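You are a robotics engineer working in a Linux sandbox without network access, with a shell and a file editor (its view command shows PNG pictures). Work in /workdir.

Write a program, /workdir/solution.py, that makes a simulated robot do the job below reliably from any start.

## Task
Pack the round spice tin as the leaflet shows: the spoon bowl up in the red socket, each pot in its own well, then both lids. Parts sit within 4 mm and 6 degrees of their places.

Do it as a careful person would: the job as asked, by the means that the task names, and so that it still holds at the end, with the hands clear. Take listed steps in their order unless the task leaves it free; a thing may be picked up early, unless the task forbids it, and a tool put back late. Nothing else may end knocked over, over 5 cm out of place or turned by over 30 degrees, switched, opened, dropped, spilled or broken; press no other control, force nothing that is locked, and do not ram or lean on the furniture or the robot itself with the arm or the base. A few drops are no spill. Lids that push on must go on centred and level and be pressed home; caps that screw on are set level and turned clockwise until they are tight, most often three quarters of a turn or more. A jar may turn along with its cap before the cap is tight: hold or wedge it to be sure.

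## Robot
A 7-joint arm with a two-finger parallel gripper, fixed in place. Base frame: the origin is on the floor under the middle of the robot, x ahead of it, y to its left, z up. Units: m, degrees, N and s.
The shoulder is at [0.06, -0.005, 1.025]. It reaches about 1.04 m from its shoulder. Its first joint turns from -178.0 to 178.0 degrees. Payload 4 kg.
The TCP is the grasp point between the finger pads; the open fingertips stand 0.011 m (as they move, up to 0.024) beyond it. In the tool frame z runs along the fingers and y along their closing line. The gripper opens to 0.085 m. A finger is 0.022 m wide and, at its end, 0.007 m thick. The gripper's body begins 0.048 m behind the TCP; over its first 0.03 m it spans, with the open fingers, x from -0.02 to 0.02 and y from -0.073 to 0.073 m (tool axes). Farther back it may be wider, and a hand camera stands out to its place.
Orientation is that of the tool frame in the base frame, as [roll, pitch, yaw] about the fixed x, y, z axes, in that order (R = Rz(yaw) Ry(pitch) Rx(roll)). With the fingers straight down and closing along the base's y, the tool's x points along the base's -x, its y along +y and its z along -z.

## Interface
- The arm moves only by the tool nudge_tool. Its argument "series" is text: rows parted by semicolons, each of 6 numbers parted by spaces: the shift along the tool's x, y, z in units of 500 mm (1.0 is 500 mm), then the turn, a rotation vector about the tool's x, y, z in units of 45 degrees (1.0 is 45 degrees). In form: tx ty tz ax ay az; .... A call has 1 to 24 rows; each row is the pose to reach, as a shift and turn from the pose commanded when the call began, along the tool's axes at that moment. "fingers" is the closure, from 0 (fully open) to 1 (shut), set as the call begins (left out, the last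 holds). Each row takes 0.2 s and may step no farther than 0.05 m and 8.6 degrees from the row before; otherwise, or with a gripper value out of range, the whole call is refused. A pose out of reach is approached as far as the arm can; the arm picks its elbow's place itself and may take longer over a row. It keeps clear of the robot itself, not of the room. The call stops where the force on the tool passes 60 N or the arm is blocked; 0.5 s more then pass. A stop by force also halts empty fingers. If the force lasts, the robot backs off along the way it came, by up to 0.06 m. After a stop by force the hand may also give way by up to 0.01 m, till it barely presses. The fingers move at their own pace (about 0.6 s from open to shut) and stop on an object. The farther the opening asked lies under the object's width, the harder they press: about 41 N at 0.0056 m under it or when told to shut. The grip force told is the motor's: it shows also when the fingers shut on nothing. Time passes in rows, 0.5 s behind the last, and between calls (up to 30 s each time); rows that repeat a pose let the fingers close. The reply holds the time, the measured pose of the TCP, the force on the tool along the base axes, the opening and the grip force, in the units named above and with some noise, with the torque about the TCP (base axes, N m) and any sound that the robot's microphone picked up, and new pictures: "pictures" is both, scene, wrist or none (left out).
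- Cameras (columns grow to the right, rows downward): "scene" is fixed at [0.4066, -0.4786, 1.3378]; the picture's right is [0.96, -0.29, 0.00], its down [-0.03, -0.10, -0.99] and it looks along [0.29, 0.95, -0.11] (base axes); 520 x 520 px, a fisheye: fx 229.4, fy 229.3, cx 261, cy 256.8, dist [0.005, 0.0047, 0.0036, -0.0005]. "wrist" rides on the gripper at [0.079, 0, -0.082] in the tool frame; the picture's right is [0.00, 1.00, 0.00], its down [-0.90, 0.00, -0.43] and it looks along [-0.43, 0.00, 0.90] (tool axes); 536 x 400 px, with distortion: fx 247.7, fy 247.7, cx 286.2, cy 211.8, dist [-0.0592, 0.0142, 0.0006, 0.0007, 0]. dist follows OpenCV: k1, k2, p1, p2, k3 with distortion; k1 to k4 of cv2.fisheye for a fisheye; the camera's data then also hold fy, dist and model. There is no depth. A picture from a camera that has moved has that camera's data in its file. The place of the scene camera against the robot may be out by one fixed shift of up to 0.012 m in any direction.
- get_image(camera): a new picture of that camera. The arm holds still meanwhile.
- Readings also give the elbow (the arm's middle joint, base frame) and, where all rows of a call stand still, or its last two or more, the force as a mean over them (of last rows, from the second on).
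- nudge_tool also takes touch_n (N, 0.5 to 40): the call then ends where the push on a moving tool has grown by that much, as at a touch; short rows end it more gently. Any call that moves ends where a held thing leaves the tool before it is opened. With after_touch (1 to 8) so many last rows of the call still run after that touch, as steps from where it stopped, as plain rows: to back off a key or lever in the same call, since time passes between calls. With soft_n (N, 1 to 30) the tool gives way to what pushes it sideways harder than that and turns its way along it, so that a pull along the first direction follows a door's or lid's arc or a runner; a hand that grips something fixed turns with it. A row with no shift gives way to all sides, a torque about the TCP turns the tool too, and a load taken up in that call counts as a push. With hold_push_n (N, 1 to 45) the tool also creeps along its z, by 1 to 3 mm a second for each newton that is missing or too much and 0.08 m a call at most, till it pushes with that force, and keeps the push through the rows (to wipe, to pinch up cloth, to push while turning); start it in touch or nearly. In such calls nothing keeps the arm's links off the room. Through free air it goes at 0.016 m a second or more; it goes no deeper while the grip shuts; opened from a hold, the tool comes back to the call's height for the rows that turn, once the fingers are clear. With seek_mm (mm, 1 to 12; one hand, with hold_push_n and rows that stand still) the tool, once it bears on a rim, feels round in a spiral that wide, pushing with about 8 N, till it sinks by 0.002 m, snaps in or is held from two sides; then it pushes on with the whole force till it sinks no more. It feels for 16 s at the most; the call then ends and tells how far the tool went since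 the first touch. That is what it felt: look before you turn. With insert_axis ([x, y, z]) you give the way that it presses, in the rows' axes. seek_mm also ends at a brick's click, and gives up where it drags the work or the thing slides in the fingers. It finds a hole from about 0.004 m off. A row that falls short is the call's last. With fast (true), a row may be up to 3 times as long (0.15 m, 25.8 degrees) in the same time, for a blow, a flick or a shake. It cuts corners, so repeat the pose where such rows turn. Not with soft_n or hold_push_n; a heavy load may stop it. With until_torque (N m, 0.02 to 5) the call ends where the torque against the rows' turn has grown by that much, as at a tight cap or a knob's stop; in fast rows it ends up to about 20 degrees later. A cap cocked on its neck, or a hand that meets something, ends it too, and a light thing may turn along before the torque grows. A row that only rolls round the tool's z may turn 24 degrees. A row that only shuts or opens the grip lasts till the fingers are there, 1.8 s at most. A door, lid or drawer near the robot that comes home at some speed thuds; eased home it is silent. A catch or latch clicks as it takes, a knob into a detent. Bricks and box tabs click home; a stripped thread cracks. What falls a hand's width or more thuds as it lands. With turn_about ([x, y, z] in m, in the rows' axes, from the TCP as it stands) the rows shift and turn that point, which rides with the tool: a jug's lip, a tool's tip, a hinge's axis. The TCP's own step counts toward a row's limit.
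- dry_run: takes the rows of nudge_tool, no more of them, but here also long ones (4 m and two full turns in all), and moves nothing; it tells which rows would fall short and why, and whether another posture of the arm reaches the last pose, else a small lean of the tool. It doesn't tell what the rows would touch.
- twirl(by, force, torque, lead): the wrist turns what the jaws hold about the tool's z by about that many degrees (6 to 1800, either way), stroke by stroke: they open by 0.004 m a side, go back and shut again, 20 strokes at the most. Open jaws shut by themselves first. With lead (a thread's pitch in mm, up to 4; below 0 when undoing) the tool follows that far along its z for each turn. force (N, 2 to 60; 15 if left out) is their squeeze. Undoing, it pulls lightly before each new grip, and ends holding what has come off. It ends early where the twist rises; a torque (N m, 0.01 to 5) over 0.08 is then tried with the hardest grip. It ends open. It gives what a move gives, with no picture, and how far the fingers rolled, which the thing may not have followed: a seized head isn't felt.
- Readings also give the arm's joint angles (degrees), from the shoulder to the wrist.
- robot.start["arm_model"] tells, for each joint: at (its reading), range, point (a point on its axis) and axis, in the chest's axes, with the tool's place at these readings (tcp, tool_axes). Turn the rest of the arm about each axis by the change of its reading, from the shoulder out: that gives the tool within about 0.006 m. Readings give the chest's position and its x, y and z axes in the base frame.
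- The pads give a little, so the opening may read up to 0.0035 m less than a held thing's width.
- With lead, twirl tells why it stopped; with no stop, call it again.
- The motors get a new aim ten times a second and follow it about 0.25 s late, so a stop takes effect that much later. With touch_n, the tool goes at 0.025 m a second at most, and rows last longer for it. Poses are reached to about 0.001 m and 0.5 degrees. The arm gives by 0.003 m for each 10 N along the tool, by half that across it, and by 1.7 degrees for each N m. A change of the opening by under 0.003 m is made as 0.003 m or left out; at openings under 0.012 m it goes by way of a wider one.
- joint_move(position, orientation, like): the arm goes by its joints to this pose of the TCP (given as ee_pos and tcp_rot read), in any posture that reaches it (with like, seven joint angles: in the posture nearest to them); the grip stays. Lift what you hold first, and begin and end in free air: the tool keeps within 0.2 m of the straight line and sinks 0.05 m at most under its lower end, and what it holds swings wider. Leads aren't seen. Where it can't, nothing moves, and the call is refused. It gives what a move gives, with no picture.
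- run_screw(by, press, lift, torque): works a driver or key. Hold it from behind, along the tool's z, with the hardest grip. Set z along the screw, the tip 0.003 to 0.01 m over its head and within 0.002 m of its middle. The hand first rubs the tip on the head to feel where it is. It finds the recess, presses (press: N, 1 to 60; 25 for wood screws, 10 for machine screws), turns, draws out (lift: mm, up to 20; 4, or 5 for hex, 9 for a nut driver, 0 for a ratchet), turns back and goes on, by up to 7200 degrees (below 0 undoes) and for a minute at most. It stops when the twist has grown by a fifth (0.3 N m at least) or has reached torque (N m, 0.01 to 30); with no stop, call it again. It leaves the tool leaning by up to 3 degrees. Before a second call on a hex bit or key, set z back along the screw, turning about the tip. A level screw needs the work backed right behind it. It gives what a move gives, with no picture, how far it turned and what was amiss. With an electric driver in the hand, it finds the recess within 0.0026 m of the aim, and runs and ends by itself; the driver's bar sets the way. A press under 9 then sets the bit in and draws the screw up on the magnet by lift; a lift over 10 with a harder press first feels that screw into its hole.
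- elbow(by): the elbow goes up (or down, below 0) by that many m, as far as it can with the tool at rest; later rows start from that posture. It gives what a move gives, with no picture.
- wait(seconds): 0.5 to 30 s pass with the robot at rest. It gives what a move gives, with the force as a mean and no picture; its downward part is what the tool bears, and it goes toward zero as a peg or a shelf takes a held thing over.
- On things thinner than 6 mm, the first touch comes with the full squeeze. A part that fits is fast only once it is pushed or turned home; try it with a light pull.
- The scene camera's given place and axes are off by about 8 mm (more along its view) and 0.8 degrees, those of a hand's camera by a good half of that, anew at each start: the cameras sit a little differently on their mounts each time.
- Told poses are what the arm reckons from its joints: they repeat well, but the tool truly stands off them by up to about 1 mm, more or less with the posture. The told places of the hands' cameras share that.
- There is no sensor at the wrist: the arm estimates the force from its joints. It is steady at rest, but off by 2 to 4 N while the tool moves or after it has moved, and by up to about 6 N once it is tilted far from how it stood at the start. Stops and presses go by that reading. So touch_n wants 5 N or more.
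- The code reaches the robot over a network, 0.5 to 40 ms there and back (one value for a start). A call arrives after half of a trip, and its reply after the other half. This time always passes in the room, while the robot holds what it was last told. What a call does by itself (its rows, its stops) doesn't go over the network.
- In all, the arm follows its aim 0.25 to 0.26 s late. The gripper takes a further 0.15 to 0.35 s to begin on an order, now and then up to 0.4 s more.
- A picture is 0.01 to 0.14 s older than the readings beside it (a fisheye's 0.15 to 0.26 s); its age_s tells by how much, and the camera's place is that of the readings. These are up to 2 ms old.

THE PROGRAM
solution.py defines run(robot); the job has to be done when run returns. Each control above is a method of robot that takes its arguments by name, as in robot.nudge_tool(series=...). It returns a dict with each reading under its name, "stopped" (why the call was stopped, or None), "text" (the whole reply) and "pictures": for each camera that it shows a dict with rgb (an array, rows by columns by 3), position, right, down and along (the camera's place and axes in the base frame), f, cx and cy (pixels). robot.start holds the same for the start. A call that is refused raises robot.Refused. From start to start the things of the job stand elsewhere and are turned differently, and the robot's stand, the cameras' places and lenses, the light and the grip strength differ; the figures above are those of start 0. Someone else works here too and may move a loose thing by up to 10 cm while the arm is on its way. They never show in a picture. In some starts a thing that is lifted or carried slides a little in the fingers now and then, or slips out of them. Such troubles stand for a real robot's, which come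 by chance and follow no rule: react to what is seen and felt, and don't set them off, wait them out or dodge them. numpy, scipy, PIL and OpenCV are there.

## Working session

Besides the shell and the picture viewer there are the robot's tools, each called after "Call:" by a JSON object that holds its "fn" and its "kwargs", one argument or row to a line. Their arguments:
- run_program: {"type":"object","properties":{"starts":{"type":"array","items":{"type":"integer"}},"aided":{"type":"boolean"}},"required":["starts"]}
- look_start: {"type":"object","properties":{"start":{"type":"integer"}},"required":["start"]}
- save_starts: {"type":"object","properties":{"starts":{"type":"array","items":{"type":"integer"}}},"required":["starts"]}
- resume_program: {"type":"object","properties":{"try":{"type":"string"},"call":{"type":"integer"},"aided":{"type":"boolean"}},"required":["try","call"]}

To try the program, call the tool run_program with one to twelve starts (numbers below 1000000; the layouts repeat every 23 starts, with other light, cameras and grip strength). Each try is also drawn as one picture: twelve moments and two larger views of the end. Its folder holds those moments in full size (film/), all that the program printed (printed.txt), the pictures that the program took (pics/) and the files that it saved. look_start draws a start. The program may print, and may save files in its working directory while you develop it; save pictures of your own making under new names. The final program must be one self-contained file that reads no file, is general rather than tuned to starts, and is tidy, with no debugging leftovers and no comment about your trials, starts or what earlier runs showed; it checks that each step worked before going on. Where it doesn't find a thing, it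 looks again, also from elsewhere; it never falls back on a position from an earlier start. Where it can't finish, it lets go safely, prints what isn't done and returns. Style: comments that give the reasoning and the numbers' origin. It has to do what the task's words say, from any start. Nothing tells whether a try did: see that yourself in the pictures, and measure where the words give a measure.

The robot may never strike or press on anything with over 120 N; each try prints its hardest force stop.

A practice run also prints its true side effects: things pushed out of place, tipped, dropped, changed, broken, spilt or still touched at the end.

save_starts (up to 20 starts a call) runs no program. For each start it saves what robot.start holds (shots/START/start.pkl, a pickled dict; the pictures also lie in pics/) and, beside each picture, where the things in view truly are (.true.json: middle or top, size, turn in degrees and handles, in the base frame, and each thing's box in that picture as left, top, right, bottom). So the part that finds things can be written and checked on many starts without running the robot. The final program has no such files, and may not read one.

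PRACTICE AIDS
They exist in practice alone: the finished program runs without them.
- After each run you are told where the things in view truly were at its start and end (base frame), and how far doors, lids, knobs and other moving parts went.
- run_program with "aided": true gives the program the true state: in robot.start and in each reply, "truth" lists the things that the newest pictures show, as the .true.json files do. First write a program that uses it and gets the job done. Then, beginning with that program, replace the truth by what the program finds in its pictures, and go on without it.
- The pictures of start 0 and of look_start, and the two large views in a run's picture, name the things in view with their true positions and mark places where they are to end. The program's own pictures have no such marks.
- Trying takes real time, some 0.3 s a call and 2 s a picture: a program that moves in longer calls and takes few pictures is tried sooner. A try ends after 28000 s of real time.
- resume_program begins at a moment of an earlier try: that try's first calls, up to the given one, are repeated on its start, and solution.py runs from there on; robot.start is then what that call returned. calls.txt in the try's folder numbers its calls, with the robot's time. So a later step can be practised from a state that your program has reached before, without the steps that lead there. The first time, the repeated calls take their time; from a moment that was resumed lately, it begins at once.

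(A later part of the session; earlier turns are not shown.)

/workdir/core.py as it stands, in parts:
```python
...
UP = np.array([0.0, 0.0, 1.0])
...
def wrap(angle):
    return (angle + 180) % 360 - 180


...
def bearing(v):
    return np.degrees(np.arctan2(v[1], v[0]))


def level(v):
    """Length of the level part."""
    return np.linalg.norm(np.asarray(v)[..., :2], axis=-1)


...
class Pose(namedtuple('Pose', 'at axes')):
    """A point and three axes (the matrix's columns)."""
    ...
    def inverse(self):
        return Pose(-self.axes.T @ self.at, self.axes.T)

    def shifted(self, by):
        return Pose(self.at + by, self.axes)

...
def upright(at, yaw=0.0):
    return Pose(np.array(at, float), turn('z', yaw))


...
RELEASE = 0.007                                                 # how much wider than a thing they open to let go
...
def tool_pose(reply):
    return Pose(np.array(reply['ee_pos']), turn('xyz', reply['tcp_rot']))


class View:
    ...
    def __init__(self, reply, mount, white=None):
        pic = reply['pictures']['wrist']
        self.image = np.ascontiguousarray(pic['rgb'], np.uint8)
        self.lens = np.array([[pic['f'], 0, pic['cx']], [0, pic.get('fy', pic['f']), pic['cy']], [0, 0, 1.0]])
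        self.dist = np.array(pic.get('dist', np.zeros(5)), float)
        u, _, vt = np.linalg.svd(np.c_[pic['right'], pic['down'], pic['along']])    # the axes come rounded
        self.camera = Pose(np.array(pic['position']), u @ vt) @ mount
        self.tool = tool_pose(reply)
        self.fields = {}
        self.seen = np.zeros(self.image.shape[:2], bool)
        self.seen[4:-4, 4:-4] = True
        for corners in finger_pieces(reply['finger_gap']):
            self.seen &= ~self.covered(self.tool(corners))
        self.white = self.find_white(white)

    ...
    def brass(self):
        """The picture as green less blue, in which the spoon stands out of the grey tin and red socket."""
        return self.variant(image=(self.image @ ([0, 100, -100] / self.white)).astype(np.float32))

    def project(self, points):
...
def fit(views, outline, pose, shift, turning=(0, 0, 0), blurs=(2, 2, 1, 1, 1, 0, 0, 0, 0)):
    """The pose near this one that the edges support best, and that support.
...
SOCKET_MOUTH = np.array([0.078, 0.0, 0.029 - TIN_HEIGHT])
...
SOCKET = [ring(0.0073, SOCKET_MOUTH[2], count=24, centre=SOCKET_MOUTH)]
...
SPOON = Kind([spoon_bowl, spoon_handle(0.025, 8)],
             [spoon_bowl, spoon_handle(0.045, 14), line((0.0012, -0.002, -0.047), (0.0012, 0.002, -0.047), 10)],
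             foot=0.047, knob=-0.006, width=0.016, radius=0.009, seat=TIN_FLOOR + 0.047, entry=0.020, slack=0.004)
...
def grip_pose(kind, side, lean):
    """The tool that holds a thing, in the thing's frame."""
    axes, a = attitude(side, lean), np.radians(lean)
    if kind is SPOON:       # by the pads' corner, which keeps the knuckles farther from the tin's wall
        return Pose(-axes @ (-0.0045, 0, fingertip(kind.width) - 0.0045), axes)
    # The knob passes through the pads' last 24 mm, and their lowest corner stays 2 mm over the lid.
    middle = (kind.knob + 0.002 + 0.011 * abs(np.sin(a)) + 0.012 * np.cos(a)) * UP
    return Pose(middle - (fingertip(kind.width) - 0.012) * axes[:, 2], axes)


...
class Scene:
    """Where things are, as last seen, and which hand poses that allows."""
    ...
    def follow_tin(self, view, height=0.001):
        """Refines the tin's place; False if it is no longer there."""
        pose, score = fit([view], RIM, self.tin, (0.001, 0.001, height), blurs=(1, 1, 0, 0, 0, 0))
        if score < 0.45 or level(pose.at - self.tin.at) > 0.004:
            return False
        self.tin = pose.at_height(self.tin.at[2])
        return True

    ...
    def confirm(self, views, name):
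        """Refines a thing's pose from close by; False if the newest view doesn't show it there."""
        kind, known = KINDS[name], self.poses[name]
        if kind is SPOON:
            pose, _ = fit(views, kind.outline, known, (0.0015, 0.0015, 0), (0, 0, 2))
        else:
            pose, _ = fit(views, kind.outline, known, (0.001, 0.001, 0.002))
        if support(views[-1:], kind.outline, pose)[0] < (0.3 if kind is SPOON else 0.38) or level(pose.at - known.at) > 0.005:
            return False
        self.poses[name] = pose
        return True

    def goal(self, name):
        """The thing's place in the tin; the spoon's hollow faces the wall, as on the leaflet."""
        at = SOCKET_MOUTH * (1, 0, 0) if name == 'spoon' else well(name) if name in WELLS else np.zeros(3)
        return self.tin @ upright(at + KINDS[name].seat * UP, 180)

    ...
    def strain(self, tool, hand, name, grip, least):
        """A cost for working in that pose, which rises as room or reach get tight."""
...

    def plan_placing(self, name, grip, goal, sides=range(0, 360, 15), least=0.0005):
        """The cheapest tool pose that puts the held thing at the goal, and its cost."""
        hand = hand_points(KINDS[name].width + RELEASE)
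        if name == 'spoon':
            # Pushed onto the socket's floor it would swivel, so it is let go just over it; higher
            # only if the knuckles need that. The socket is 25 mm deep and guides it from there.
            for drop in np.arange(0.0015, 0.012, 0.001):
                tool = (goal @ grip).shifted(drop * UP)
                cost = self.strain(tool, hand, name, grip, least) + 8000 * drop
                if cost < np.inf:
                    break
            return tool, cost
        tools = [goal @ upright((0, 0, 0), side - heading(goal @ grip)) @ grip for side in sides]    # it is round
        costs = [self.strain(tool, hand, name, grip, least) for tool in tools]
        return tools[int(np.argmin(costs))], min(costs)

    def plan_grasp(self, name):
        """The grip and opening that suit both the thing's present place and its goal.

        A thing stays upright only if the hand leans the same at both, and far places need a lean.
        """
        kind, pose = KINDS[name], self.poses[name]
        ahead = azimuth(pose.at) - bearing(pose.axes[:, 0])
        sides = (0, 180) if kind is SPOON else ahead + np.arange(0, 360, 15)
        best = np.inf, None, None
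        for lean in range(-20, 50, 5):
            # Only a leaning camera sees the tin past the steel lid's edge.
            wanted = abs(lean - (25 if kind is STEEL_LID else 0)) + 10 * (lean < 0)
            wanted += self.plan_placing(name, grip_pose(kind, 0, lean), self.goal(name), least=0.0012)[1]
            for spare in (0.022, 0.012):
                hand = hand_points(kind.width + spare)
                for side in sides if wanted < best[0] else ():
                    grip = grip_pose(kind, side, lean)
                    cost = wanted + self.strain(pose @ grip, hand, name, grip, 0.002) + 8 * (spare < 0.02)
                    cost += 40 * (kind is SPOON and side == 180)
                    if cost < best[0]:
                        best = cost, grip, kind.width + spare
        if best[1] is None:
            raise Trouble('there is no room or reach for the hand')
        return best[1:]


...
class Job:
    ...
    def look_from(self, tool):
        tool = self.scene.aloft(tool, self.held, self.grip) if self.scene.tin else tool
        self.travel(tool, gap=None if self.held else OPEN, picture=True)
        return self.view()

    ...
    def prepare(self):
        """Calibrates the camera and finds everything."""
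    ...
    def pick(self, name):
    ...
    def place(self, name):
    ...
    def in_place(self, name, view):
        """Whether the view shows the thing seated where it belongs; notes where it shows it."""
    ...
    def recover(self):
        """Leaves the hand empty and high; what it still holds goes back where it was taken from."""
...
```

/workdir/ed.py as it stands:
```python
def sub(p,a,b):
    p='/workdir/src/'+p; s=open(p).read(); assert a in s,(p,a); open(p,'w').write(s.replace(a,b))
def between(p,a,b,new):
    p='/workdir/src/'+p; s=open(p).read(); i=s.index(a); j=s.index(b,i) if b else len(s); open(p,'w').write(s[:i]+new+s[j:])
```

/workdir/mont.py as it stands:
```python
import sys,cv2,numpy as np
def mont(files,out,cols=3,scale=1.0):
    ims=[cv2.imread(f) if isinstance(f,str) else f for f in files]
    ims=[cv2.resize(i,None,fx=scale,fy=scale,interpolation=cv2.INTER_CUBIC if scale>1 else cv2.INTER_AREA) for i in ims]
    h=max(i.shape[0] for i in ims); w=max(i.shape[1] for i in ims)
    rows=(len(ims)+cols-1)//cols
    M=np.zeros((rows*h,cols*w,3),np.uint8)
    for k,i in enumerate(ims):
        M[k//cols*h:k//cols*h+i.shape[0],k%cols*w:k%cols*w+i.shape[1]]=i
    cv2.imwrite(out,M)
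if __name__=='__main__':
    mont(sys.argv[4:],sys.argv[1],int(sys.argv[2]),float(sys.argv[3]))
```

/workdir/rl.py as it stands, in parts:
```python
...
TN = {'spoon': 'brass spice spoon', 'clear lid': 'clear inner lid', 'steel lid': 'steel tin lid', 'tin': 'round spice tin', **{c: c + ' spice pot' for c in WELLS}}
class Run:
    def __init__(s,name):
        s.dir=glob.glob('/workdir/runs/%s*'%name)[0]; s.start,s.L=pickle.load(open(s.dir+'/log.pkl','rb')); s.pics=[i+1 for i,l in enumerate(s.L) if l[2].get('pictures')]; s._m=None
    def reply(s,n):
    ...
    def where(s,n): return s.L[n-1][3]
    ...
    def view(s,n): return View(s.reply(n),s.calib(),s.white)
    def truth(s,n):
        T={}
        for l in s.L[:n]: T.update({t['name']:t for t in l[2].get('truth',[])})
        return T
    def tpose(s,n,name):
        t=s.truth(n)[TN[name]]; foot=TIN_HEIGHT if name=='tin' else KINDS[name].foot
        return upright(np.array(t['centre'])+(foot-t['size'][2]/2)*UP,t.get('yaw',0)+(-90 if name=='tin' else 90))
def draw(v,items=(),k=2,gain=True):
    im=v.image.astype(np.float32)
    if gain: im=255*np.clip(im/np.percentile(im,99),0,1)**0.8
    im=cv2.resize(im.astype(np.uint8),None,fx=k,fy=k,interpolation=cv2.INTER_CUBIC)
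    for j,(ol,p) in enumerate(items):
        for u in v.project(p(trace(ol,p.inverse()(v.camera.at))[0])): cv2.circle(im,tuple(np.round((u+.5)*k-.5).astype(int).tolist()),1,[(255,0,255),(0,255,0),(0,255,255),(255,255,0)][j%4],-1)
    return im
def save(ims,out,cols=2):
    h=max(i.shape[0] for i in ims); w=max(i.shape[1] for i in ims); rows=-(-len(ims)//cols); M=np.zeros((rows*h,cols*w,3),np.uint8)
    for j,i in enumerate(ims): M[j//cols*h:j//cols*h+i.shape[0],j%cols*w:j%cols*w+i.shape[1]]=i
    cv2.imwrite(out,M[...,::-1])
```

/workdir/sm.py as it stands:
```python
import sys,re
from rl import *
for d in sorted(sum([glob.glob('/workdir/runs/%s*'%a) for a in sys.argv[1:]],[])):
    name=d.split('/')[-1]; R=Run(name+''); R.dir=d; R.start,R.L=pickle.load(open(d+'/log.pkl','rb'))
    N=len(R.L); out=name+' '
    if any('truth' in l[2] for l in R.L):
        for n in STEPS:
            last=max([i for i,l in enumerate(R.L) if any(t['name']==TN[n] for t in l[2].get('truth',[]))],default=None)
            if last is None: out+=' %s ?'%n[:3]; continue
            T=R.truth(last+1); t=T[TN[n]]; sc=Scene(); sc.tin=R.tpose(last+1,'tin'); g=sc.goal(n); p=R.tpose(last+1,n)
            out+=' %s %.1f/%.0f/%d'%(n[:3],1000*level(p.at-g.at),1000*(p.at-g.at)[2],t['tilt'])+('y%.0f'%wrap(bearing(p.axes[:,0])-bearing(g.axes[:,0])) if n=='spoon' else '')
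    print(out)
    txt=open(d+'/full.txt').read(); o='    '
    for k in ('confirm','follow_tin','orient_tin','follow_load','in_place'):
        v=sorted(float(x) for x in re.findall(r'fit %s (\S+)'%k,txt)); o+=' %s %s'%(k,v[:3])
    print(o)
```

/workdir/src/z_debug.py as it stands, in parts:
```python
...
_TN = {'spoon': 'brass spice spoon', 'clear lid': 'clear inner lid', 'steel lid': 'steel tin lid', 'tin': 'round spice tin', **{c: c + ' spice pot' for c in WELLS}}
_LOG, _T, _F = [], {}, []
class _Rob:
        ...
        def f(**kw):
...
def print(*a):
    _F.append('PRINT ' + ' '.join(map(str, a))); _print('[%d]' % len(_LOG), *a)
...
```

```bash
cd /workdir; sed -i "s/R=Run(name+''); R.dir=d; R.start,R.L=pickle.load(open(d+'\/log.pkl','rb'))/R=Run(name)/" sm.py; sed -i "s|s.dir=glob.glob('/workdir/runs/%s\*'%name)\[0\]|s.dir=sorted(glob.glob('/workdir/runs/%s*'%name))[0]|" rl.py; python sm.py 014; for s in 4 6; do grep -B4 -A6 "slipped" runs/014_start$s/full.txt | cut -c1-200; done; grep -h "False" runs/014_*/full.txt | cut -c1-100
```

```text
014_start1  spo 3.8/0/7y-1 red 0.4/-0/0 yel 1.1/-0/0 whi 1.0/-0/0 bro 1.1/-0/0 gre 0.8/-0/0 ora 0.3/-0/0 bla 0.4/-0/0 cle 1.4/-0/0 ste 1.0/0/0
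     confirm [0.47, 0.51, 0.55] follow_tin [0.63, 0.64, 0.67] orient_tin [0.4, 0.42, 0.43] follow_load [0.31, 0.34, 0.36] in_place [0.34, 0.37, 0.38]
014_start10  spo 1.0/0/0y-1 red 1.3/-0/0 yel 0.5/-0/0 whi 1.0/-0/0 bro 1.4/-0/0 gre 1.0/-0/0 ora 1.0/-0/0 bla 0.5/-0/0 cle 1.4/-0/0 ste 0.0/0/0
     confirm [0.48, 0.59, 0.6] follow_tin [0.6, 0.65, 0.66] orient_tin [0.44, 0.44, 0.44] follow_load [0.33, 0.34, 0.35] in_place [0.36, 0.39, 0.44]
014_start11  spo 1.0/0/2y-4 red 0.5/-0/0 yel 0.5/-0/0 whi 1.0/-0/0 bro 0.0/-0/0 gre 1.0/-0/0 ora 1.3/-0/0 bla 1.3/-0/0 cle 1.0/-0/0 ste 1.4/0/0
     confirm [0.4, 0.61, 0.61] follow_tin [0.63, 0.64, 0.65] orient_tin [0.34, 0.39, 0.4] follow_load [0.33, 0.36, 0.37] in_place [0.39, 0.43, 0.47]
014_start12  spo 2.0/0/4y0 red 0.5/-0/0 yel 1.0/-0/0 whi 0.0/-0/0 bro 1.0/-0/0 gre 1.0/-0/0 ora 0.5/-0/0 bla 0.5/-0/0 cle 0.0/-0/0 ste 1.0/0/0
     confirm [0.4, 0.63, 0.64] follow_tin [0.67, 0.69, 0.72] orient_tin [0.47, 0.48, 0.49] follow_load [0.37, 0.38, 0.39] in_place [0.43, 0.45, 0.47]
014_start13  spo 1.0/0/2y0 red 1.0/-0/0 yel 1.0/-0/0 whi 1.4/-0/0 bro 0.0/-0/0 gre 1.0/-0/0 ora 0.5/-0/0 bla 1.3/-0/0 cle 1.0/-0/0 ste 1.0/0/0
     confirm [0.52, 0.63, 0.65] follow_tin [0.6, 0.65, 0.69] orient_tin [0.45, 0.45, 0.45] follow_load [0.39, 0.39, 0.41] in_place [0.4, 0.41, 0.43]
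014_start14  spo 1.4/0/4y-1 red 0.5/-0/0 yel 0.5/-0/0 whi 1.0/-0/0 bro 1.4/-0/0 gre 1.0/-0/0 ora 1.3/-0/0 bla 0.5/-0/0 cle 1.0/-0/0 ste 1.0/0/0
     confirm [0.57, 0.66, 0.67] follow_tin [0.63, 0.69, 0.72] orient_tin [0.44, 0.48, 0.5] follow_load [0.36, 0.41, 0.41] in_place [0.47, 0.47, 0.49]
014_start15  spo 1.0/0/4y-1 red 1.0/-0/0 yel 1.0/-0/0 whi 0.0/-0/0 bro 1.0/-0/0 gre 1.0/-0/0 ora 1.0/-0/0 bla 1.3/-0/0 cle 1.0/-0/0 ste 1.0/0/0
     confirm [0.46, 0.63, 0.63] follow_tin [0.63, 0.66, 0.67] orient_tin [0.44, 0.45, 0.46] follow_load [0.36, 0.37, 0.39] in_place [0.44, 0.45, 0.5]
014_start16  spo 1.0/0/3y-4 red 1.0/-0/0 yel 1.0/-0/0 whi 1.0/-0/0 bro 1.0/-0/0 gre 1.0/-0/0 ora 1.0/-0/0 bla 1.3/-0/0 cle 1.0/-0/0 ste 1.4/0/0
     confirm [0.45, 0.58, 0.61] follow_tin [0.61, 0.64, 0.68] orient_tin [0.41, 0.42, 0.44] follow_load [0.11, 0.19, 0.23] in_place [0.37, 0.44, 0.46]
014_start3  spo 1.4/0/4y0 red 0.5/-0/0 yel 1.5/-0/0 whi 0.0/-0/0 bro 0.8/-0/0 gre 0.2/-0/0 ora 0.3/-0/0 bla 0.7/-0/0 cle 1.4/-0/0 ste 1.0/0/0
     confirm [0.45, 0.62, 0.63] follow_tin [0.59, 0.67, 0.68] orient_tin [0.44, 0.45, 0.47] follow_load [0.36, 0.38, 0.39] in_place [0.42, 0.43, 0.44]
014_start4  spo 3.0/0/8y-4 red 1.3/-0/0 yel 0.5/-0/0 whi 1.0/-0/0 bro 1.0/-0/0 gre 1.0/-0/0 ora 0.5/-0/0 bla 1.3/-0/0 cle 1.0/-0/0 ste 1.0/0/0
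     confirm [0.43, 0.59, 0.61] follow_tin [0.6, 0.61, 0.61] orient_tin [0.34, 0.4, 0.42] follow_load [0.33, 0.34, 0.35] in_place [0.37, 0.4, 0.43]
014_start6  spo 1.0/0/2y0 red 0.5/-0/0 yel 0.5/-0/0 whi 1.0/-0/0 bro 1.0/-0/0 gre 1.0/-0/0 ora 0.5/-0/0 bla 1.3/-0/0 cle 1.0/-0/0 ste 1.0/0/0
     confirm [0.43, 0.61, 0.64] follow_tin [0.65, 0.65, 0.7] orient_tin [0.41, 0.45, 0.46] follow_load [0.38, 0.38, 0.38] in_place [0.39, 0.49, 0.5]
014_start8  spo 3.0/0/5y-1 red 0.5/-0/0 yel 1.0/-0/0 whi 0.0/-0/0 bro 1.0/-0/0 gre 0.0/-0/0 ora 1.0/-0/0 bla 0.5/-0/0 cle 0.0/-0/0 ste 1.0/0/0
     confirm [0.37, 0.45, 0.59] follow_tin [0.66, 0.68, 0.75] orient_tin [0.46, 0.47, 0.48] follow_load [0.34, 0.37, 0.38] in_place [0.38, 0.43, 0.43]
48 pick>move t114.1 [0.5678, -0.1184, 0.8745] gap36.9 F[1.2, 0.2, 1.6]   
49 pick>feel t116.2 [0.5679, -0.1192, 0.853] gap36.9 F[1.1, 0.0, 0.2]   
50 pick>grip>fingers t118.2 [0.5678, -0.1192, 0.8529] gap14.8 F[0.9, 0.0, 0.1]   
51 pick>lift>move t119.4 [0.5671, -0.1193, 0.9208] gap0.0 F[-0.6, -0.2, 0.0] stopped in row 4: the held thing left the tool; the commanded pose is now the measured one  
PRINT yellow: it slipped out of the fingers
52 recover>fingers t121.3 [0.5673, -0.1193, 0.9207] gap23.9 F[-0.7, -0.1, 0.2]   
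53 pick>locate>look_down>move t122.7 [0.5128, -0.1068, 0.969] gap85.1 F[-0.4, 0.4, 1.5]   PIC
   find yellow True [-0.5 -0.   0.3] tilt 0/0
   plan_grasp yellow lean 0 twist 0 gap 0.037
54 pick>move t125.0 [0.5696, -0.1201, 0.9608] gap36.9 F[0.3, 1.0, 0.0]   
55 pick>move t126.7 [0.5691, -0.1217, 0.8843] gap36.9 F[0.2, 0.8, 1.2]   PIC
152 pick>move t325.0 [0.6646, -0.339, 0.8566] gap46.4 F[0.7, -1.7, 0.5]   
153 pick>feel t327.1 [0.6652, -0.3388, 0.8332] gap46.4 F[1.2, -1.7, -0.2]   
154 pick>grip>fingers t329.3 [0.6653, -0.3394, 0.8342] gap23.9 F[1.6, -1.9, -0.3]   
155 pick>lift>move t330.6 [0.6655, -0.3393, 0.8999] gap0.0 F[1.0, -3.7, 0.3] stopped in row 4: the held thing left the tool; the commanded pose is now the measured one  
PRINT steel lid: it slipped out of the fingers
156 recover>fingers t332.5 [0.6656, -0.3394, 0.9] gap23.9 F[1.2, -3.8, 0.1]   
157 recover>lift>move t333.6 [0.6655, -0.3393, 0.924] gap23.9 F[0.4, -1.5, -3.2]   
158 pick>locate>look_down>move t335.4 [0.6204, -0.3144, 0.9422] gap85.1 F[2.6, -1.8, -1.0]   PIC
   find steel lid True [ 0.  -0.3  0.2] tilt 0/0
   plan_grasp steel lid lean 25 twist -0 gap 0.046
159 pick>move t337.3 [0.6648, -0.3406, 0.9412] gap46.4 F[1.3, -3.1, 0.5]   
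   find white False [-213.6 -231.3   -1. ] tilt 0/0
   find brown False [   5.6 -329.3    0. ] tilt 0/0
   confirm red False [-36.7 -57.4  -2.3] tilt 0/0
```

```bash
cd /workdir && cat > sp.py <<'E'
from rl import *
import sys
for d in sorted(sum([glob.glob('/workdir/runs/%s*'%a) for a in sys.argv[1:]],[])):
    R=Run(d.split('/')[-1]); out=d.split('/')[-1][4:]+' '; last=None; gz=None
    for i,l in enumerate(R.L):
        r=l[2]
        if 'grip' in l[3] and gz is None: gz=r['ee_pos'][2]; out+='lean %.0f gap %.1f '%(np.degrees(np.arcsin(tool_pose(r).axes[2,0])),1000*r['finger_gap'])
        if 'let_go>fingers' in l[3] and gz and gz>0: out+='| REL dz %.1f F%s '%(1000*(r['ee_pos'][2]-gz),np.round(np.subtract(R.L[i-1][2]['force'],R.L[i-2][2]['force']),1)); gz=-1
        t=[t for t in r.get('truth',[]) if t['name']==TN['spoon']]
        if t and r.get('pictures') and gz:
            t=t[0]; tin=R.tpose(i+1,'tin'); q=tin.inverse()(t['centre'])*1000
            key=(round(q[0]-78),round(q[1]),t['tilt'],round(wrap(t['yaw']-bearing(tin.axes[:,0])-90)))
            if key!=last and abs(key[0])<10: out+=' %d:(%d,%d) t%d y%d'%(i+1,*key)
            last=key
    print(out[:260])
E
python sp.py 014 013; python - <<'E'
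from rl import *
ims=[]
for nm in ('014_start1','014_start4','014_start10'):
    R=Run(nm)
    for n in R.pics:
        if n in range(20,30) and ('place>move' in R.where(n) or 'check' in R.where(n)):
            v=R.view(n); c=v.project(R.tpose(n,'tin')(SOCKET_MOUTH)).astype(int); im=draw(v,[(SOCKET,R.tpose(n,'tin'))],k=5); ims.append(im[5*c[1]-250:5*c[1]+250,5*c[0]-200:5*c[0]+200])
save(ims,'v/a.png',3)
E
```

```text
start0 lean 5 gap 15.9  20:(0,-1) t1 y0 23:(-1,0) t1 y0| REL dz 9.5 F[ 0.  -0.4 -0.4]  28:(1,0) t0 y-1
start2 lean 5 gap 16.1  20:(-2,-1) t6 y-2 23:(-1,1) t2 y-2| REL dz 11.2 F[-0.7  1.   0. ]  28:(0,1) t1 y-5 36:(0,0) t1 y-5 43:(0,0) t0 y-5
start7 lean 5 gap 15.9 | REL dz -2.3 F[-1.   0.5  3.7]  31:(-1,0) t3 y0 34:(-1,0) t1 y0 39:(-1,1) t5 y2
start1 lean -0 gap 15.9  20:(-1,-2) t3 y-1 23:(-1,0) t1 y-1| REL dz 2.1 F[1.3 0.  0.1]  28:(-3,0) t7 y-1 89:(-4,0) t7 y-1
start10 lean -5 gap 16.0  20:(-1,-1) t3 y0 23:(1,0) t1 y0| REL dz 0.7 F[-0.1 -0.1  0.8]  28:(1,0) t0 y-1
start11 lean 0 gap 14.8  20:(-2,0) t3 y-1 23:(-1,1) t1 y-2| REL dz 4.1 F[1.2 0.5 0.4]  28:(0,-1) t2 y-4
start12 lean 0 gap 16.0  20:(0,0) t2 y0 23:(-1,-1) t1 y-1| REL dz 0.7 F[-0.1  0.4  0.5]  28:(2,0) t4 y0
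start13 lean -5 gap 16.0  20:(-1,0) t1 y0 23:(-1,0) t2 y0| REL dz 1.8 F[-0.5  1.3 -2.4]  28:(0,1) t2 y0
start14 lean -5 gap 14.7  20:(-2,-1) t4 y-1 23:(-1,-1) t1 y-1| REL dz 2.0 F[-2.4  1.  -0.3]  28:(0,-1) t4 y-2 43:(-1,-1) t4 y-2 74:(-1,-1) t4 y-1
start15 lean -5 gap 14.9  20:(-1,0) t2 y-1 23:(-1,0) t1 y-1| REL dz 2.0 F[-0.1  2.3 -0.4]  28:(0,-1) t4 y-1
start16 lean -5 gap 16.0  21:(-1,-1) t2 y-2 24:(-2,-1) t1 y-3| REL dz 2.5 F[1.3 0.2 1.8]  29:(0,1) t3 y-4
start3 lean -5 gap 16.0  20:(-2,0) t2 y-1 23:(-1,0) t1 y0| REL dz 1.3 F[-1.2  0.1  0.2]  28:(-1,-1) t4 y0
start4 lean 0 gap 16.0  20:(-1,0) t1 y-2 23:(-2,-1) t1 y-2| REL dz 2.4 F[ 1.9 -1.9 -1. ]  28:(-3,0) t7 y-4 82:(-3,0) t8 y-4
start6 lean 0 gap 16.0  20:(0,0) t1 y0 23:(-1,0) t1 y0| REL dz 2.3 F[-0.3 -0.8  1.5]  28:(1,1) t2 y0 148:(0,1) t2 y0
start8 lean -5 gap 16.0  21:(-2,-1) t3 y-1 24:(-2,0) t0 y-1| REL dz 2.3 F[-2.   0.  -0.4]  29:(-3,0) t5 y-1
```

View /workdir/v/a.png

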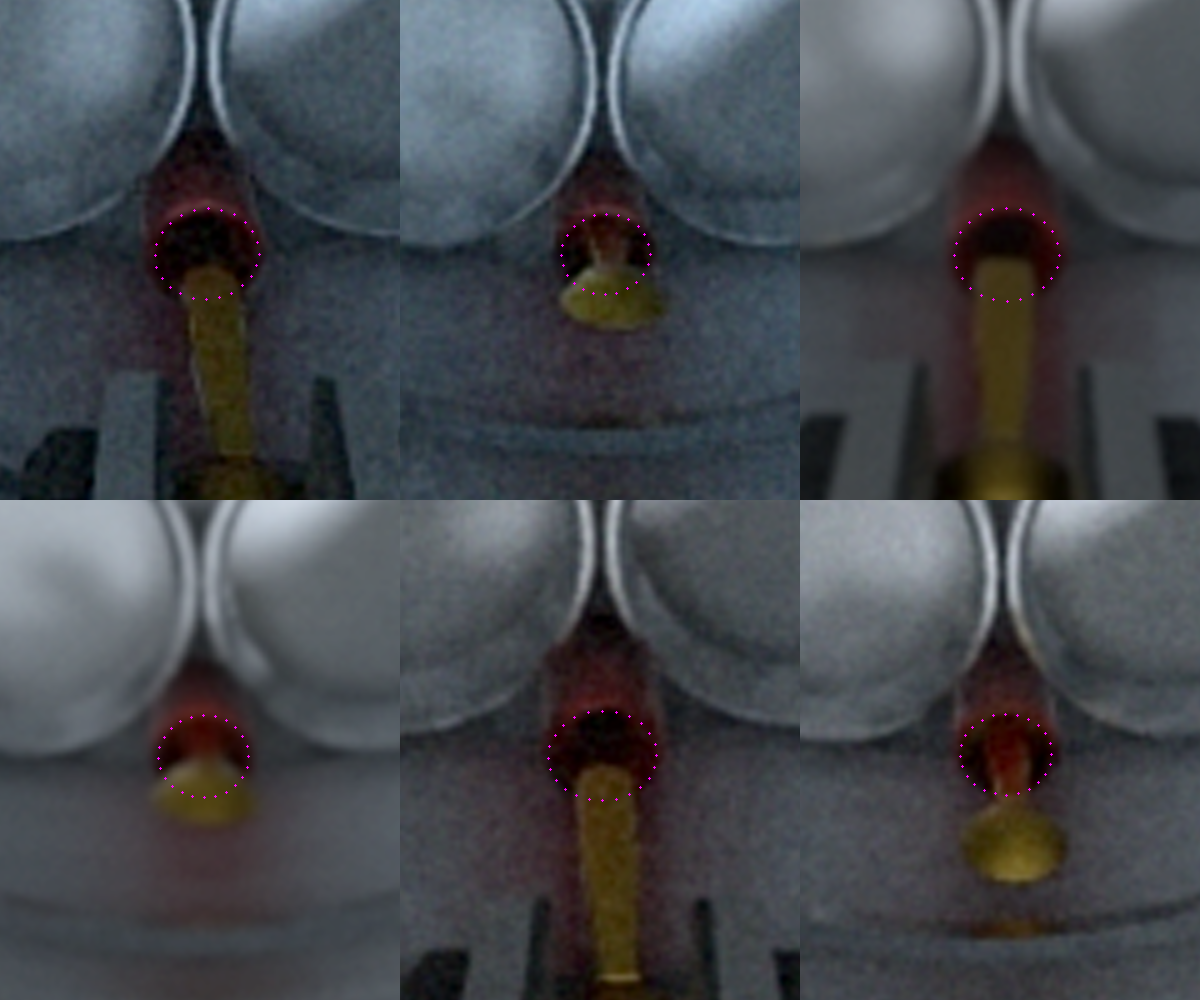

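```bash
cd /workdir && cat > t11.py <<'E'
from rl import *
import sys
ims=[]
for d in sorted(sum([glob.glob('/workdir/runs/%s*'%a) for a in sys.argv[1:]],[])):
    R=Run(d.split('/')[-1])
    n=[n for n in R.pics if 'check' in R.where(n)][0]; v=R.view(n); sc=Scene(); sc.tin=R.tpose(n,'tin'); sc.follow_tin(v); g=sc.goal('spoon'); t=R.truth(n)[TN['spoon']]
    p,s=fit([v.brass()],SPOON.outline,g,(0.003,0.003,0),(0,0,2))
    piv=g@upright((0,0,-0.027)); ol=[lambda eye,f=f:(lambda a:(a[0]+0.027*UP,a[1]))(f(eye-0.027*UP)) for f in SPOON.outline]
    p2,s2=fit([v.brass()],ol,piv,(0.0015,0.0015,0),(5,5,2))
    print(d[-8:],'true',np.round(R.tpose(n,'tin').inverse()(t['centre'])[:2]*1000-(78,0),1),t['tilt'],'bowl',np.round(sc.tin.inverse()(p.at)[:2]*1000-(78,0),1),'%.2f'%s,'| piv',np.round(sc.tin.inverse()(p2((0,0,0.027)))[:2]*1000-(78,0),1),'%.1f %.2f'%(p2.tilt,s2))
    c=v.project(g.at).astype(int); im=draw(v,[(SPOON.outline,p)],k=5); ims.append(im[5*c[1]-170:5*c[1]+90,5*c[0]-110:5*c[0]+110])
save(ims,'v/a.png',6)
E
python t11.py 014
```

```text
4_start1 true [-2.8  0.2] 7 bowl [-4.5 -0.7] 0.38 | piv [-4.3 -0.1] 6.1 0.48
_start10 true [ 1. -0.] 0 bowl [1.8 0.1] 0.51 | piv [ 1.7 -0. ] 3.4 0.56
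_start11 true [ 0. -1.] 2 bowl [-0.8 -1.7] 0.47 | piv [-0.8 -1.5] 0.6 0.48
_start12 true [ 2. -0.] 4 bowl [ 4.2 -0.4] 0.55 | piv [ 4.  -0.2] 2.8 0.55
_start13 true [-0.  1.] 2 bowl [0.3 0.8] 0.57 | piv [0.4 1.1] 2.2 0.60
_start14 true [-0. -1.] 4 bowl [-0.8 -2.2] 0.58 | piv [-0.7 -2.5] 5.0 0.68
_start15 true [-0. -1.] 4 bowl [-0.2 -2. ] 0.60 | piv [ 0.  -2.6] 3.3 0.65
_start16 true [-0.  1.] 3 bowl [1.8 2.1] 0.60 | piv [1.8 2.4] 1.9 0.63
4_start3 true [-0.9 -1. ] 4 bowl [-0.2 -2.1] 0.62 | piv [-0.  -2.5] 4.5 0.67
4_start4 true [-3. -0.] 7 bowl [-5.6  1.3] 0.37 | piv [-5.2  0.6] 5.6 0.41
4_start6 true [1. 1.] 2 bowl [1.5 1. ] 0.59 | piv [1.5 0.9] 0.8 0.59
4_start8 true [-3. -0.] 5 bowl [-4.  -0.8] 0.51 | piv [-3.8 -0.7] 5.8 0.60
```

View /workdir/v/a.png

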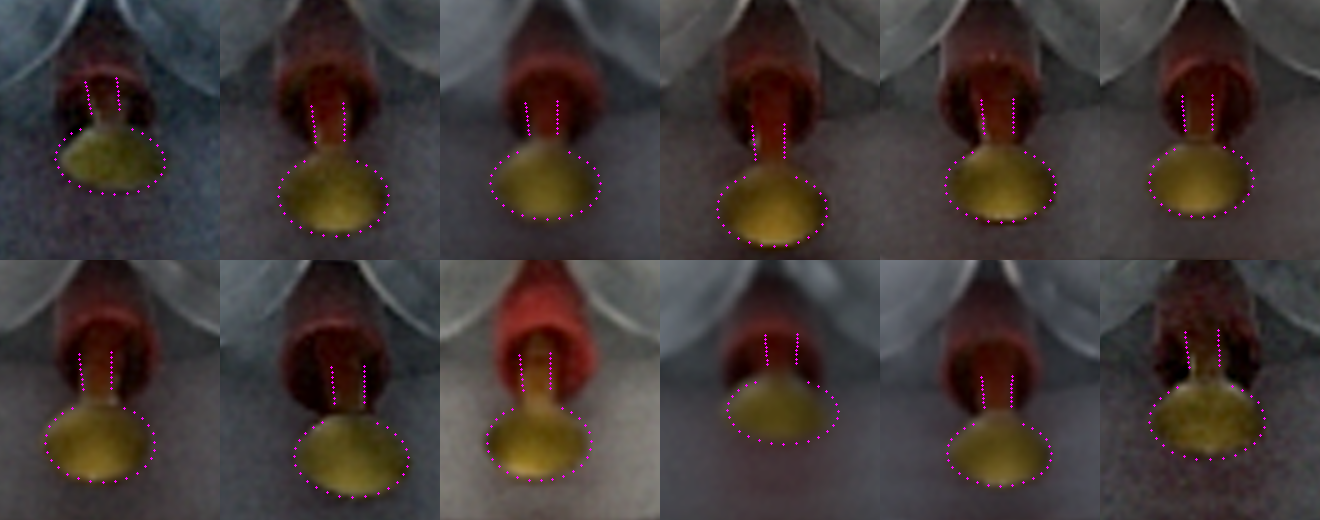

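```bash
cd /workdir && cat > mk.sh <<'E'
#!/bin/sh
cd /workdir; cat src/[a-f]_*.py > core.py
if [ "$1" = final ]; then cp core.py solution.py; else cat core.py src/z_debug.py $1 > solution.py; fi
python -c "import solution"; wc -l core.py
E
cat > x_spoon.py <<'E'
_P = dict(aim=0, drop=0)
_goal = Scene.goal
Scene.goal = lambda s, n: _goal(s, n) @ upright((-_P['aim'] / 1000, 0, 0))
def _run(robot):
    job = Job(robot); job.prepare(); sc = job.scene
    cases = [(a, d) for a in (0.7, 1.5, 2.3) for d in (0, -1.5)] * 2
    k0 = int(robot.start['ee_pos'][0] * 1e4) % 6
    for k in range(9):
        _P['aim'], _P['drop'] = cases[(k + k0) % 12]
        try:
            if k: job.locate = lambda n: view
            job.pick('spoon')
            old = job.arm.feel
            job.arm.feel = lambda g, f=7: old(g.shifted(UP * _P['drop'] / 1000) if f == 7 else g, f)
            job.place('spoon'); job.arm.feel = old
            view = job.look_from(job.arm.tool); sc.follow_tin(view); job.in_place('spoon', view)
            t = _T[_TN['spoon']]; q = sc.tin.inverse()(t['centre']) * 1000
            _F.append('RES %.1f %.1f x %.1f y %.1f tilt %d yaw %.0f bowl %s' % (_P['aim'], _P['drop'], q[0] - 78, q[1], t['tilt'], wrap(t['yaw'] - bearing(sc.tin.axes[:, 0]) - 90), np.round(sc.tin.inverse()(sc.poses['spoon'].at)[:2] * 1000 - (78, 0), 1)))
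            sc.poses['spoon'] = Pose(sc.poses['spoon'].at, sc.goal('spoon').axes)
        except Trouble as e:
            print(k, e); job.recover(); job.arm.__dict__.pop('feel', None)
            if 'spoon' not in sc.poses or 'slip' in str(e): break
E
python - <<'E'
from ed import *
sub('d_scene.py',"-axes @ (-0.0045, 0, fingertip","-axes @ (-0.0055, 0, fingertip")
sub('d_scene.py',"self.goal(name), least=0.0012)","self.goal(name), least=0.0007)")
sub('d_scene.py',"360, 15), least=0.0005)","360, 15), least=0.0001)")
sub('d_scene.py',"self.strain(pose @ grip, hand, name, grip, 0.002) +","self.strain(pose @ grip, hand, name, grip, 0.0005) +")
sub('d_scene.py',"for spare in (0.022, 0.012):","for spare in (0.022, 0.012, RELEASE):")
sub('d_scene.py',"+ 8 * (spare < 0.02)","+ 800 * (0.022 - spare)")
sub('d_scene.py',"pose, _ = fit(views, kind.outline, known, (0.0015, 0.0015, 0), (0, 0, 2))","views = [view.brass() for view in views] if level(known.at - self.tin.at) < 0.1 else views\n            pose, _ = fit(views, kind.outline, known, (0.0015, 0.0015, 0), (0, 0, 2))")
E
./mk.sh x_spoon.py
```

```text
1066 core.py
```

Call:
{"fn": "run_program", "kwargs": {
  "starts": [1,2,9,10,13,17],
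  "aided": true
}}

```text
start 1: the program ran to its end; ended at 289 s after 148 calls; force stops 0; side effects: none; picture: runs/015_start1/film.png
truly, at the start (base frame, m): round spice tin middle [0.624, 0.078, 0.832], turned -94.0 degrees; white spice pot middle [0.742, 0.229, 0.816], turned -90.0 degrees; yellow spice pot middle [0.632, -0.12, 0.816], turned 96.0 degrees; red spice pot middle [0.598, 0.306, 0.816], turned -90.0 degrees; green spice pot middle [0.594, 0.229, 0.816], turned -90.0 degrees; brown spice pot middle [0.738, 0.306, 0.816], turned -90.0 degrees; black spice pot middle [0.668, 0.224, 0.816], turned -90.0 degrees; orange spice pot middle [0.668, 0.301, 0.816], turned -90.0 degrees; brass spice spoon middle [0.718, -0.079, 0.822], turned -90.0 degrees; clear inner lid middle [0.668, 0.454, 0.798], turned -90.0 degrees; steel tin lid middle [0.668, -0.321, 0.807], turned 74.0 degrees
truly, at the end (base frame, m): round spice tin middle [0.623, 0.078, 0.832], turned -94.0 degrees; white spice pot middle [0.742, 0.229, 0.816], turned -90.0 degrees; yellow spice pot middle [0.632, -0.12, 0.816], turned 96.0 degrees; red spice pot middle [0.598, 0.306, 0.816], turned -90.0 degrees; green spice pot middle [0.594, 0.229, 0.816], turned -90.0 degrees; brown spice pot middle [0.738, 0.306, 0.816], turned -90.0 degrees; black spice pot middle [0.668, 0.224, 0.816], turned -90.0 degrees; orange spice pot middle [0.668, 0.301, 0.816], turned -90.0 degrees; brass spice spoon middle [0.544, 0.083, 0.822], turned -94.0 degrees; clear inner lid middle [0.668, 0.454, 0.798], turned -90.0 degrees; steel tin lid middle [0.668, -0.321, 0.807], turned 74.0 degrees; long blue board middle [0.668, 0.094, 0.784], turned -90.0 degrees; spoon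 rest middle [0.718, -0.078, 0.8], turned -90.0 degrees; foil sachet middle [0.909, 0.009, 0.784], turned -99.0 degrees; spice leaflet middle [0.88, 0.29, 0.913], turned -90.0 degrees; teaspoon middle [0.895, -0.11, 0.787], turned -8.0 degrees

start 2: the program ran to its end; ended at 213 s after 102 calls; force stops 0; side effects: none; picture: runs/015_start2/film.png
truly, at the start (base frame, m): round spice tin middle [0.53, 0.195, 0.832], turned 86.0 degrees; white spice pot middle [0.642, 0.329, 0.816], turned -90.0 degrees; yellow spice pot middle [0.518, 0.022, 0.816], turned -90.0 degrees; red spice pot middle [0.498, 0.406, 0.816], turned -90.0 degrees; green spice pot middle [0.494, 0.329, 0.816], turned -90.0 degrees; brown spice pot middle [0.638, 0.406, 0.816], turned -90.0 degrees; black spice pot middle [0.568, 0.324, 0.816], turned -90.0 degrees; orange spice pot middle [0.568, 0.401, 0.816], turned -90.0 degrees; brass spice spoon middle [0.618, 0.021, 0.822], turned -90.0 degrees; clear inner lid middle [0.568, 0.554, 0.798], turned -90.0 degrees; steel tin lid middle [0.525, -0.15, 0.807], turned -157.0 degrees; long blue board middle [0.568, 0.194, 0.784], turned -90.0 degrees
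truly, at the end (base frame, m): round spice tin middle [0.53, 0.195, 0.832], turned 86.0 degrees; white spice pot middle [0.642, 0.329, 0.816], turned -90.0 degrees; yellow spice pot middle [0.518, 0.022, 0.816], turned -90.0 degrees; red spice pot middle [0.498, 0.406, 0.816], turned -90.0 degrees; green spice pot middle [0.494, 0.329, 0.816], turned -90.0 degrees; brown spice pot middle [0.638, 0.406, 0.816], turned -90.0 degrees; black spice pot middle [0.568, 0.324, 0.816], turned -90.0 degrees; orange spice pot middle [0.568, 0.401, 0.816], turned -90.0 degrees; brass spice spoon middle [0.607, 0.191, 0.822], turned -4.0 degrees; clear inner lid middle [0.568, 0.554, 0.798], turned -90.0 degrees; steel tin lid middle [0.525, -0.15, 0.807], turned -157.0 degrees; long blue board middle [0.568, 0.194, 0.784], turned -90.0 degrees; spoon rest middle [0.618, 0.021, 0.8], turned -90.0 degrees; foil sachet middle [0.809, 0.11, 0.784], turned -99.0 degrees; spice leaflet middle [0.78, 0.39, 0.913], turned -90.0 degrees; teaspoon middle [0.795, -0.01, 0.787], turned -8.0 degrees
[100] 5 it slipped out of the fingers

start 9: the program ran to its end; ended at 294 s after 148 calls; force stops 0; side effects: none; picture: runs/015_start9/film.png
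truly, at the start (base frame, m): round spice tin middle [0.568, 0.174, 0.832], turned -90.0 degrees; white spice pot middle [0.642, 0.329, 0.816], turned -90.0 degrees; yellow spice pot middle [0.518, 0.022, 0.816], turned -90.0 degrees; red spice pot middle [0.474, 0.432, 0.816], turned -170.0 degrees; green spice pot middle [0.471, 0.324, 0.816], turned -81.0 degrees; brown spice pot middle [0.638, 0.406, 0.816], turned -90.0 degrees; black spice pot middle [0.724, 0.069, 0.807], turned -159.0 degrees; orange spice pot middle [0.568, 0.401, 0.816], turned -90.0 degrees; clear inner lid middle [0.568, 0.554, 0.798], turned -90.0 degrees; steel tin lid middle [0.552, -0.219, 0.807], turned -92.0 degrees; long blue board middle [0.568, 0.194, 0.784], turned -90.0 degrees; spoon rest middle [0.618, 0.022, 0.8], turned -90.0 degrees
truly, at the end (base frame, m): round spice tin middle [0.567, 0.174, 0.832], turned -90.0 degrees; white spice pot middle [0.642, 0.329, 0.816], turned -90.0 degrees; yellow spice pot middle [0.518, 0.022, 0.816], turned -90.0 degrees; red spice pot middle [0.474, 0.432, 0.816], turned -170.0 degrees; green spice pot middle [0.471, 0.324, 0.816], turned -81.0 degrees; brown spice pot middle [0.638, 0.406, 0.816], turned -90.0 degrees; black spice pot middle [0.724, 0.069, 0.807], turned -159.0 degrees; orange spice pot middle [0.568, 0.401, 0.816], turned -90.0 degrees; brass spice spoon middle [0.488, 0.172, 0.822], turned -105.0 degrees; clear inner lid middle [0.568, 0.554, 0.798], turned -90.0 degrees; steel tin lid middle [0.552, -0.219, 0.807], turned -92.0 degrees; long blue board middle [0.568, 0.194, 0.784], turned -90.0 degrees; spoon rest middle [0.618, 0.022, 0.8], turned -90.0 degrees; foil sachet middle [0.809, 0.11, 0.784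], turned -99.0 degrees; spice leaflet middle [0.78, 0.39, 0.913], turned -90.0 degrees; teaspoon middle [0.795, -0.01, 0.787], turned -8.0 degrees

start 10: the program ran to its end; ended at 293 s after 148 calls; force stops 0; side effects: none; picture: runs/015_start10/film.png
truly, at the start (base frame, m): round spice tin middle [0.568, 0.024, 0.832], turned -90.0 degrees; white spice pot middle [0.642, 0.179, 0.816], turned -90.0 degrees; yellow spice pot middle [0.48, -0.146, 0.816], turned -106.0 degrees; red spice pot middle [0.498, 0.256, 0.816], turned -90.0 degrees; green spice pot middle [0.494, 0.179, 0.816], turned -90.0 degrees; brown spice pot middle [0.638, 0.256, 0.816], turned -90.0 degrees; black spice pot middle [0.568, 0.174, 0.816], turned -90.0 degrees; orange spice pot middle [0.568, 0.251, 0.816], turned -90.0 degrees; brass spice spoon middle [0.618, -0.129, 0.822], turned -90.0 degrees; clear inner lid middle [0.54, 0.446, 0.798], turned 104.0 degrees; steel tin lid middle [0.586, -0.326, 0.807], turned 7.0 degrees; long blue board middle [0.568, 0.044, 0.784], turned -90.0 degrees; spoon rest middle [0.618, -0.128, 0.8], turned -90.0 degrees; spice leaflet middle [0.78, 0.24, 0.913], turned -90.0 degrees
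truly, at the end (base frame, m): round spice tin middle [0.568, 0.024, 0.832], turned -90.0 degrees; white spice pot middle [0.642, 0.179, 0.816], turned -90.0 degrees; yellow spice pot middle [0.48, -0.146, 0.816], turned -106.0 degrees; red spice pot middle [0.498, 0.256, 0.816], turned -90.0 degrees; green spice pot middle [0.494, 0.179, 0.816], turned -90.0 degrees; brown spice pot middle [0.638, 0.256, 0.816], turned -90.0 degrees; black spice pot middle [0.568, 0.174, 0.816], turned -90.0 degrees; orange spice pot middle [0.568, 0.251, 0.816], turned -90.0 degrees; brass spice spoon middle [0.489, 0.024, 0.822], turned -93.0 degrees; clear inner lid middle [0.54, 0.446, 0.798], turned 104.0 degrees; steel tin lid middle [0.586, -0.326, 0.807], turned 7.0 degrees; long blue board middle [0.568, 0.044, 0.784], turned -90.0 degrees; spoon rest middle [0.618, -0.128, 0.8], turned -90.0 degrees; spice leaflet middle [0.78, 0.24, 0.913], turned -90.0 degrees; teaspoon middle [0.795, -0.16, 0.787], turned -8.0 degrees
truly, parts that move: kettle lid turns from 0 (shut) to 82 (open) degrees: -0 at the start, -0 to -0 on the way, -0 at the end; dial turns from 0 (shut) to 355 (open) degrees: 0 at the start, 0 to 0 on the way, 0 at the end

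start 13: the program ran to its end; ended at 115 s after 51 calls; force stops 0; side effects: none; picture: runs/015_start13/film.png
truly, at the start (base frame, m): round spice tin middle [0.568, 0.224, 0.832], turned -90.0 degrees; white spice pot middle [0.642, 0.379, 0.816], turned -90.0 degrees; yellow spice pot middle [0.673, 0.087, 0.816], turned 7.0 degrees; red spice pot middle [0.471, 0.454, 0.816], turned 60.0 degrees; green spice pot middle [0.47, 0.365, 0.816], turned -176.0 degrees; brown spice pot middle [0.638, 0.456, 0.816], turned -90.0 degrees; black spice pot middle [0.568, 0.374, 0.816], turned -90.0 degrees; orange spice pot middle [0.568, 0.451, 0.816], turned -90.0 degrees; brass spice spoon middle [0.618, 0.071, 0.822], turned -90.0 degrees; clear inner lid middle [0.568, 0.604, 0.798], turned -90.0 degrees; steel tin lid middle [0.529, -0.095, 0.807], turned 129.0 degrees
truly, at the end (base frame, m): round spice tin middle [0.584, 0.198, 0.832], turned -90.0 degrees; white spice pot middle [0.642, 0.379, 0.816], turned -90.0 degrees; red spice pot middle [0.471, 0.454, 0.816], turned 60.0 degrees; green spice pot middle [0.47, 0.365, 0.816], turned -176.0 degrees; brown spice pot middle [0.638, 0.456, 0.816], turned -90.0 degrees; black spice pot middle [0.568, 0.374, 0.816], turned -90.0 degrees; orange spice pot middle [0.568, 0.451, 0.816], turned -90.0 degrees; brass spice spoon middle [0.508, 0.172, 0.805], turned 38.0 degrees; clear inner lid middle [0.568, 0.604, 0.798], turned -90.0 degrees; steel tin lid middle [0.529, -0.095, 0.807], turned 129.0 degrees; long blue board middle [0.568, 0.244, 0.784], turned -90.0 degrees; spoon rest middle [0.618, 0.072, 0.8], turned -90.0 degrees; foil sachet middle [0.809, 0.16, 0.784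], turned -99.0 degrees; spice leaflet middle [0.78, 0.44, 0.913], turned -90.0 degrees; sponge middle [0.78, -0.11, 0.796]
[50] 2 it slipped out of the fingers

start 17: the program ran to its end; ended at 62 s after 21 calls; force stops 0; side effects: none; picture: runs/015_start17/film.png
truly, at the start (base frame, m): round spice tin middle [0.618, 0.024, 0.832], turned -90.0 degrees; white spice pot middle [0.692, 0.179, 0.816], turned -90.0 degrees; yellow spice pot middle [0.521, -0.133, 0.816], turned 140.0 degrees; red spice pot middle [0.548, 0.256, 0.816], turned -90.0 degrees; green spice pot middle [0.544, 0.179, 0.816], turned -90.0 degrees; brown spice pot middle [0.688, 0.256, 0.816], turned -90.0 degrees; black spice pot middle [0.618, 0.174, 0.816], turned -90.0 degrees; orange spice pot middle [0.618, 0.251, 0.816], turned -90.0 degrees; brass spice spoon middle [0.668, -0.129, 0.822], turned -90.0 degrees; clear inner lid middle [0.606, 0.432, 0.798], turned -177.0 degrees; steel tin lid middle [0.591, -0.299, 0.807], turned 178.0 degrees; long blue board middle [0.618, 0.044, 0.784], turned -90.0 degrees; spoon rest middle [0.668, -0.128, 0.8], turned -90.0 degrees
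truly, at the end (base frame, m): round spice tin middle [0.618, 0.024, 0.832], turned -90.0 degrees; white spice pot middle [0.692, 0.179, 0.816], turned -90.0 degrees; yellow spice pot middle [0.521, -0.133, 0.816], turned 140.0 degrees; red spice pot middle [0.548, 0.256, 0.816], turned -90.0 degrees; green spice pot middle [0.544, 0.179, 0.816], turned -90.0 degrees; brown spice pot middle [0.688, 0.256, 0.816], turned -90.0 degrees; black spice pot middle [0.618, 0.174, 0.816], turned -90.0 degrees; orange spice pot middle [0.618, 0.251, 0.816], turned -90.0 degrees; brass spice spoon middle [0.537, 0.021, 0.822], turned 138.0 degrees; clear inner lid middle [0.606, 0.432, 0.798], turned -177.0 degrees; steel tin lid middle [0.591, -0.299, 0.807], turned 178.0 degrees; long blue board middle [0.618, 0.044, 0.784], turned -90.0 degrees; spoon rest middle [0.668, -0.128, 0.8], turned -90.0 degrees; spice leaflet middle [0.83, 0.24, 0.913], turned -90.0 degrees; teaspoon middle [0.845, -0.16, 0.787], turned -8.0 degrees
truly, parts that move: kettle switch turns from 0 (shut) to 14 (open) degrees: -0 at the start, -0 to -0 on the way, -0 at the end; dial turns from 0 (shut) to 355 (open) degrees: 0 at the start, 0 to 0 on the way, 0 at the end
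[20] 0 it slipped out of the fingers
```

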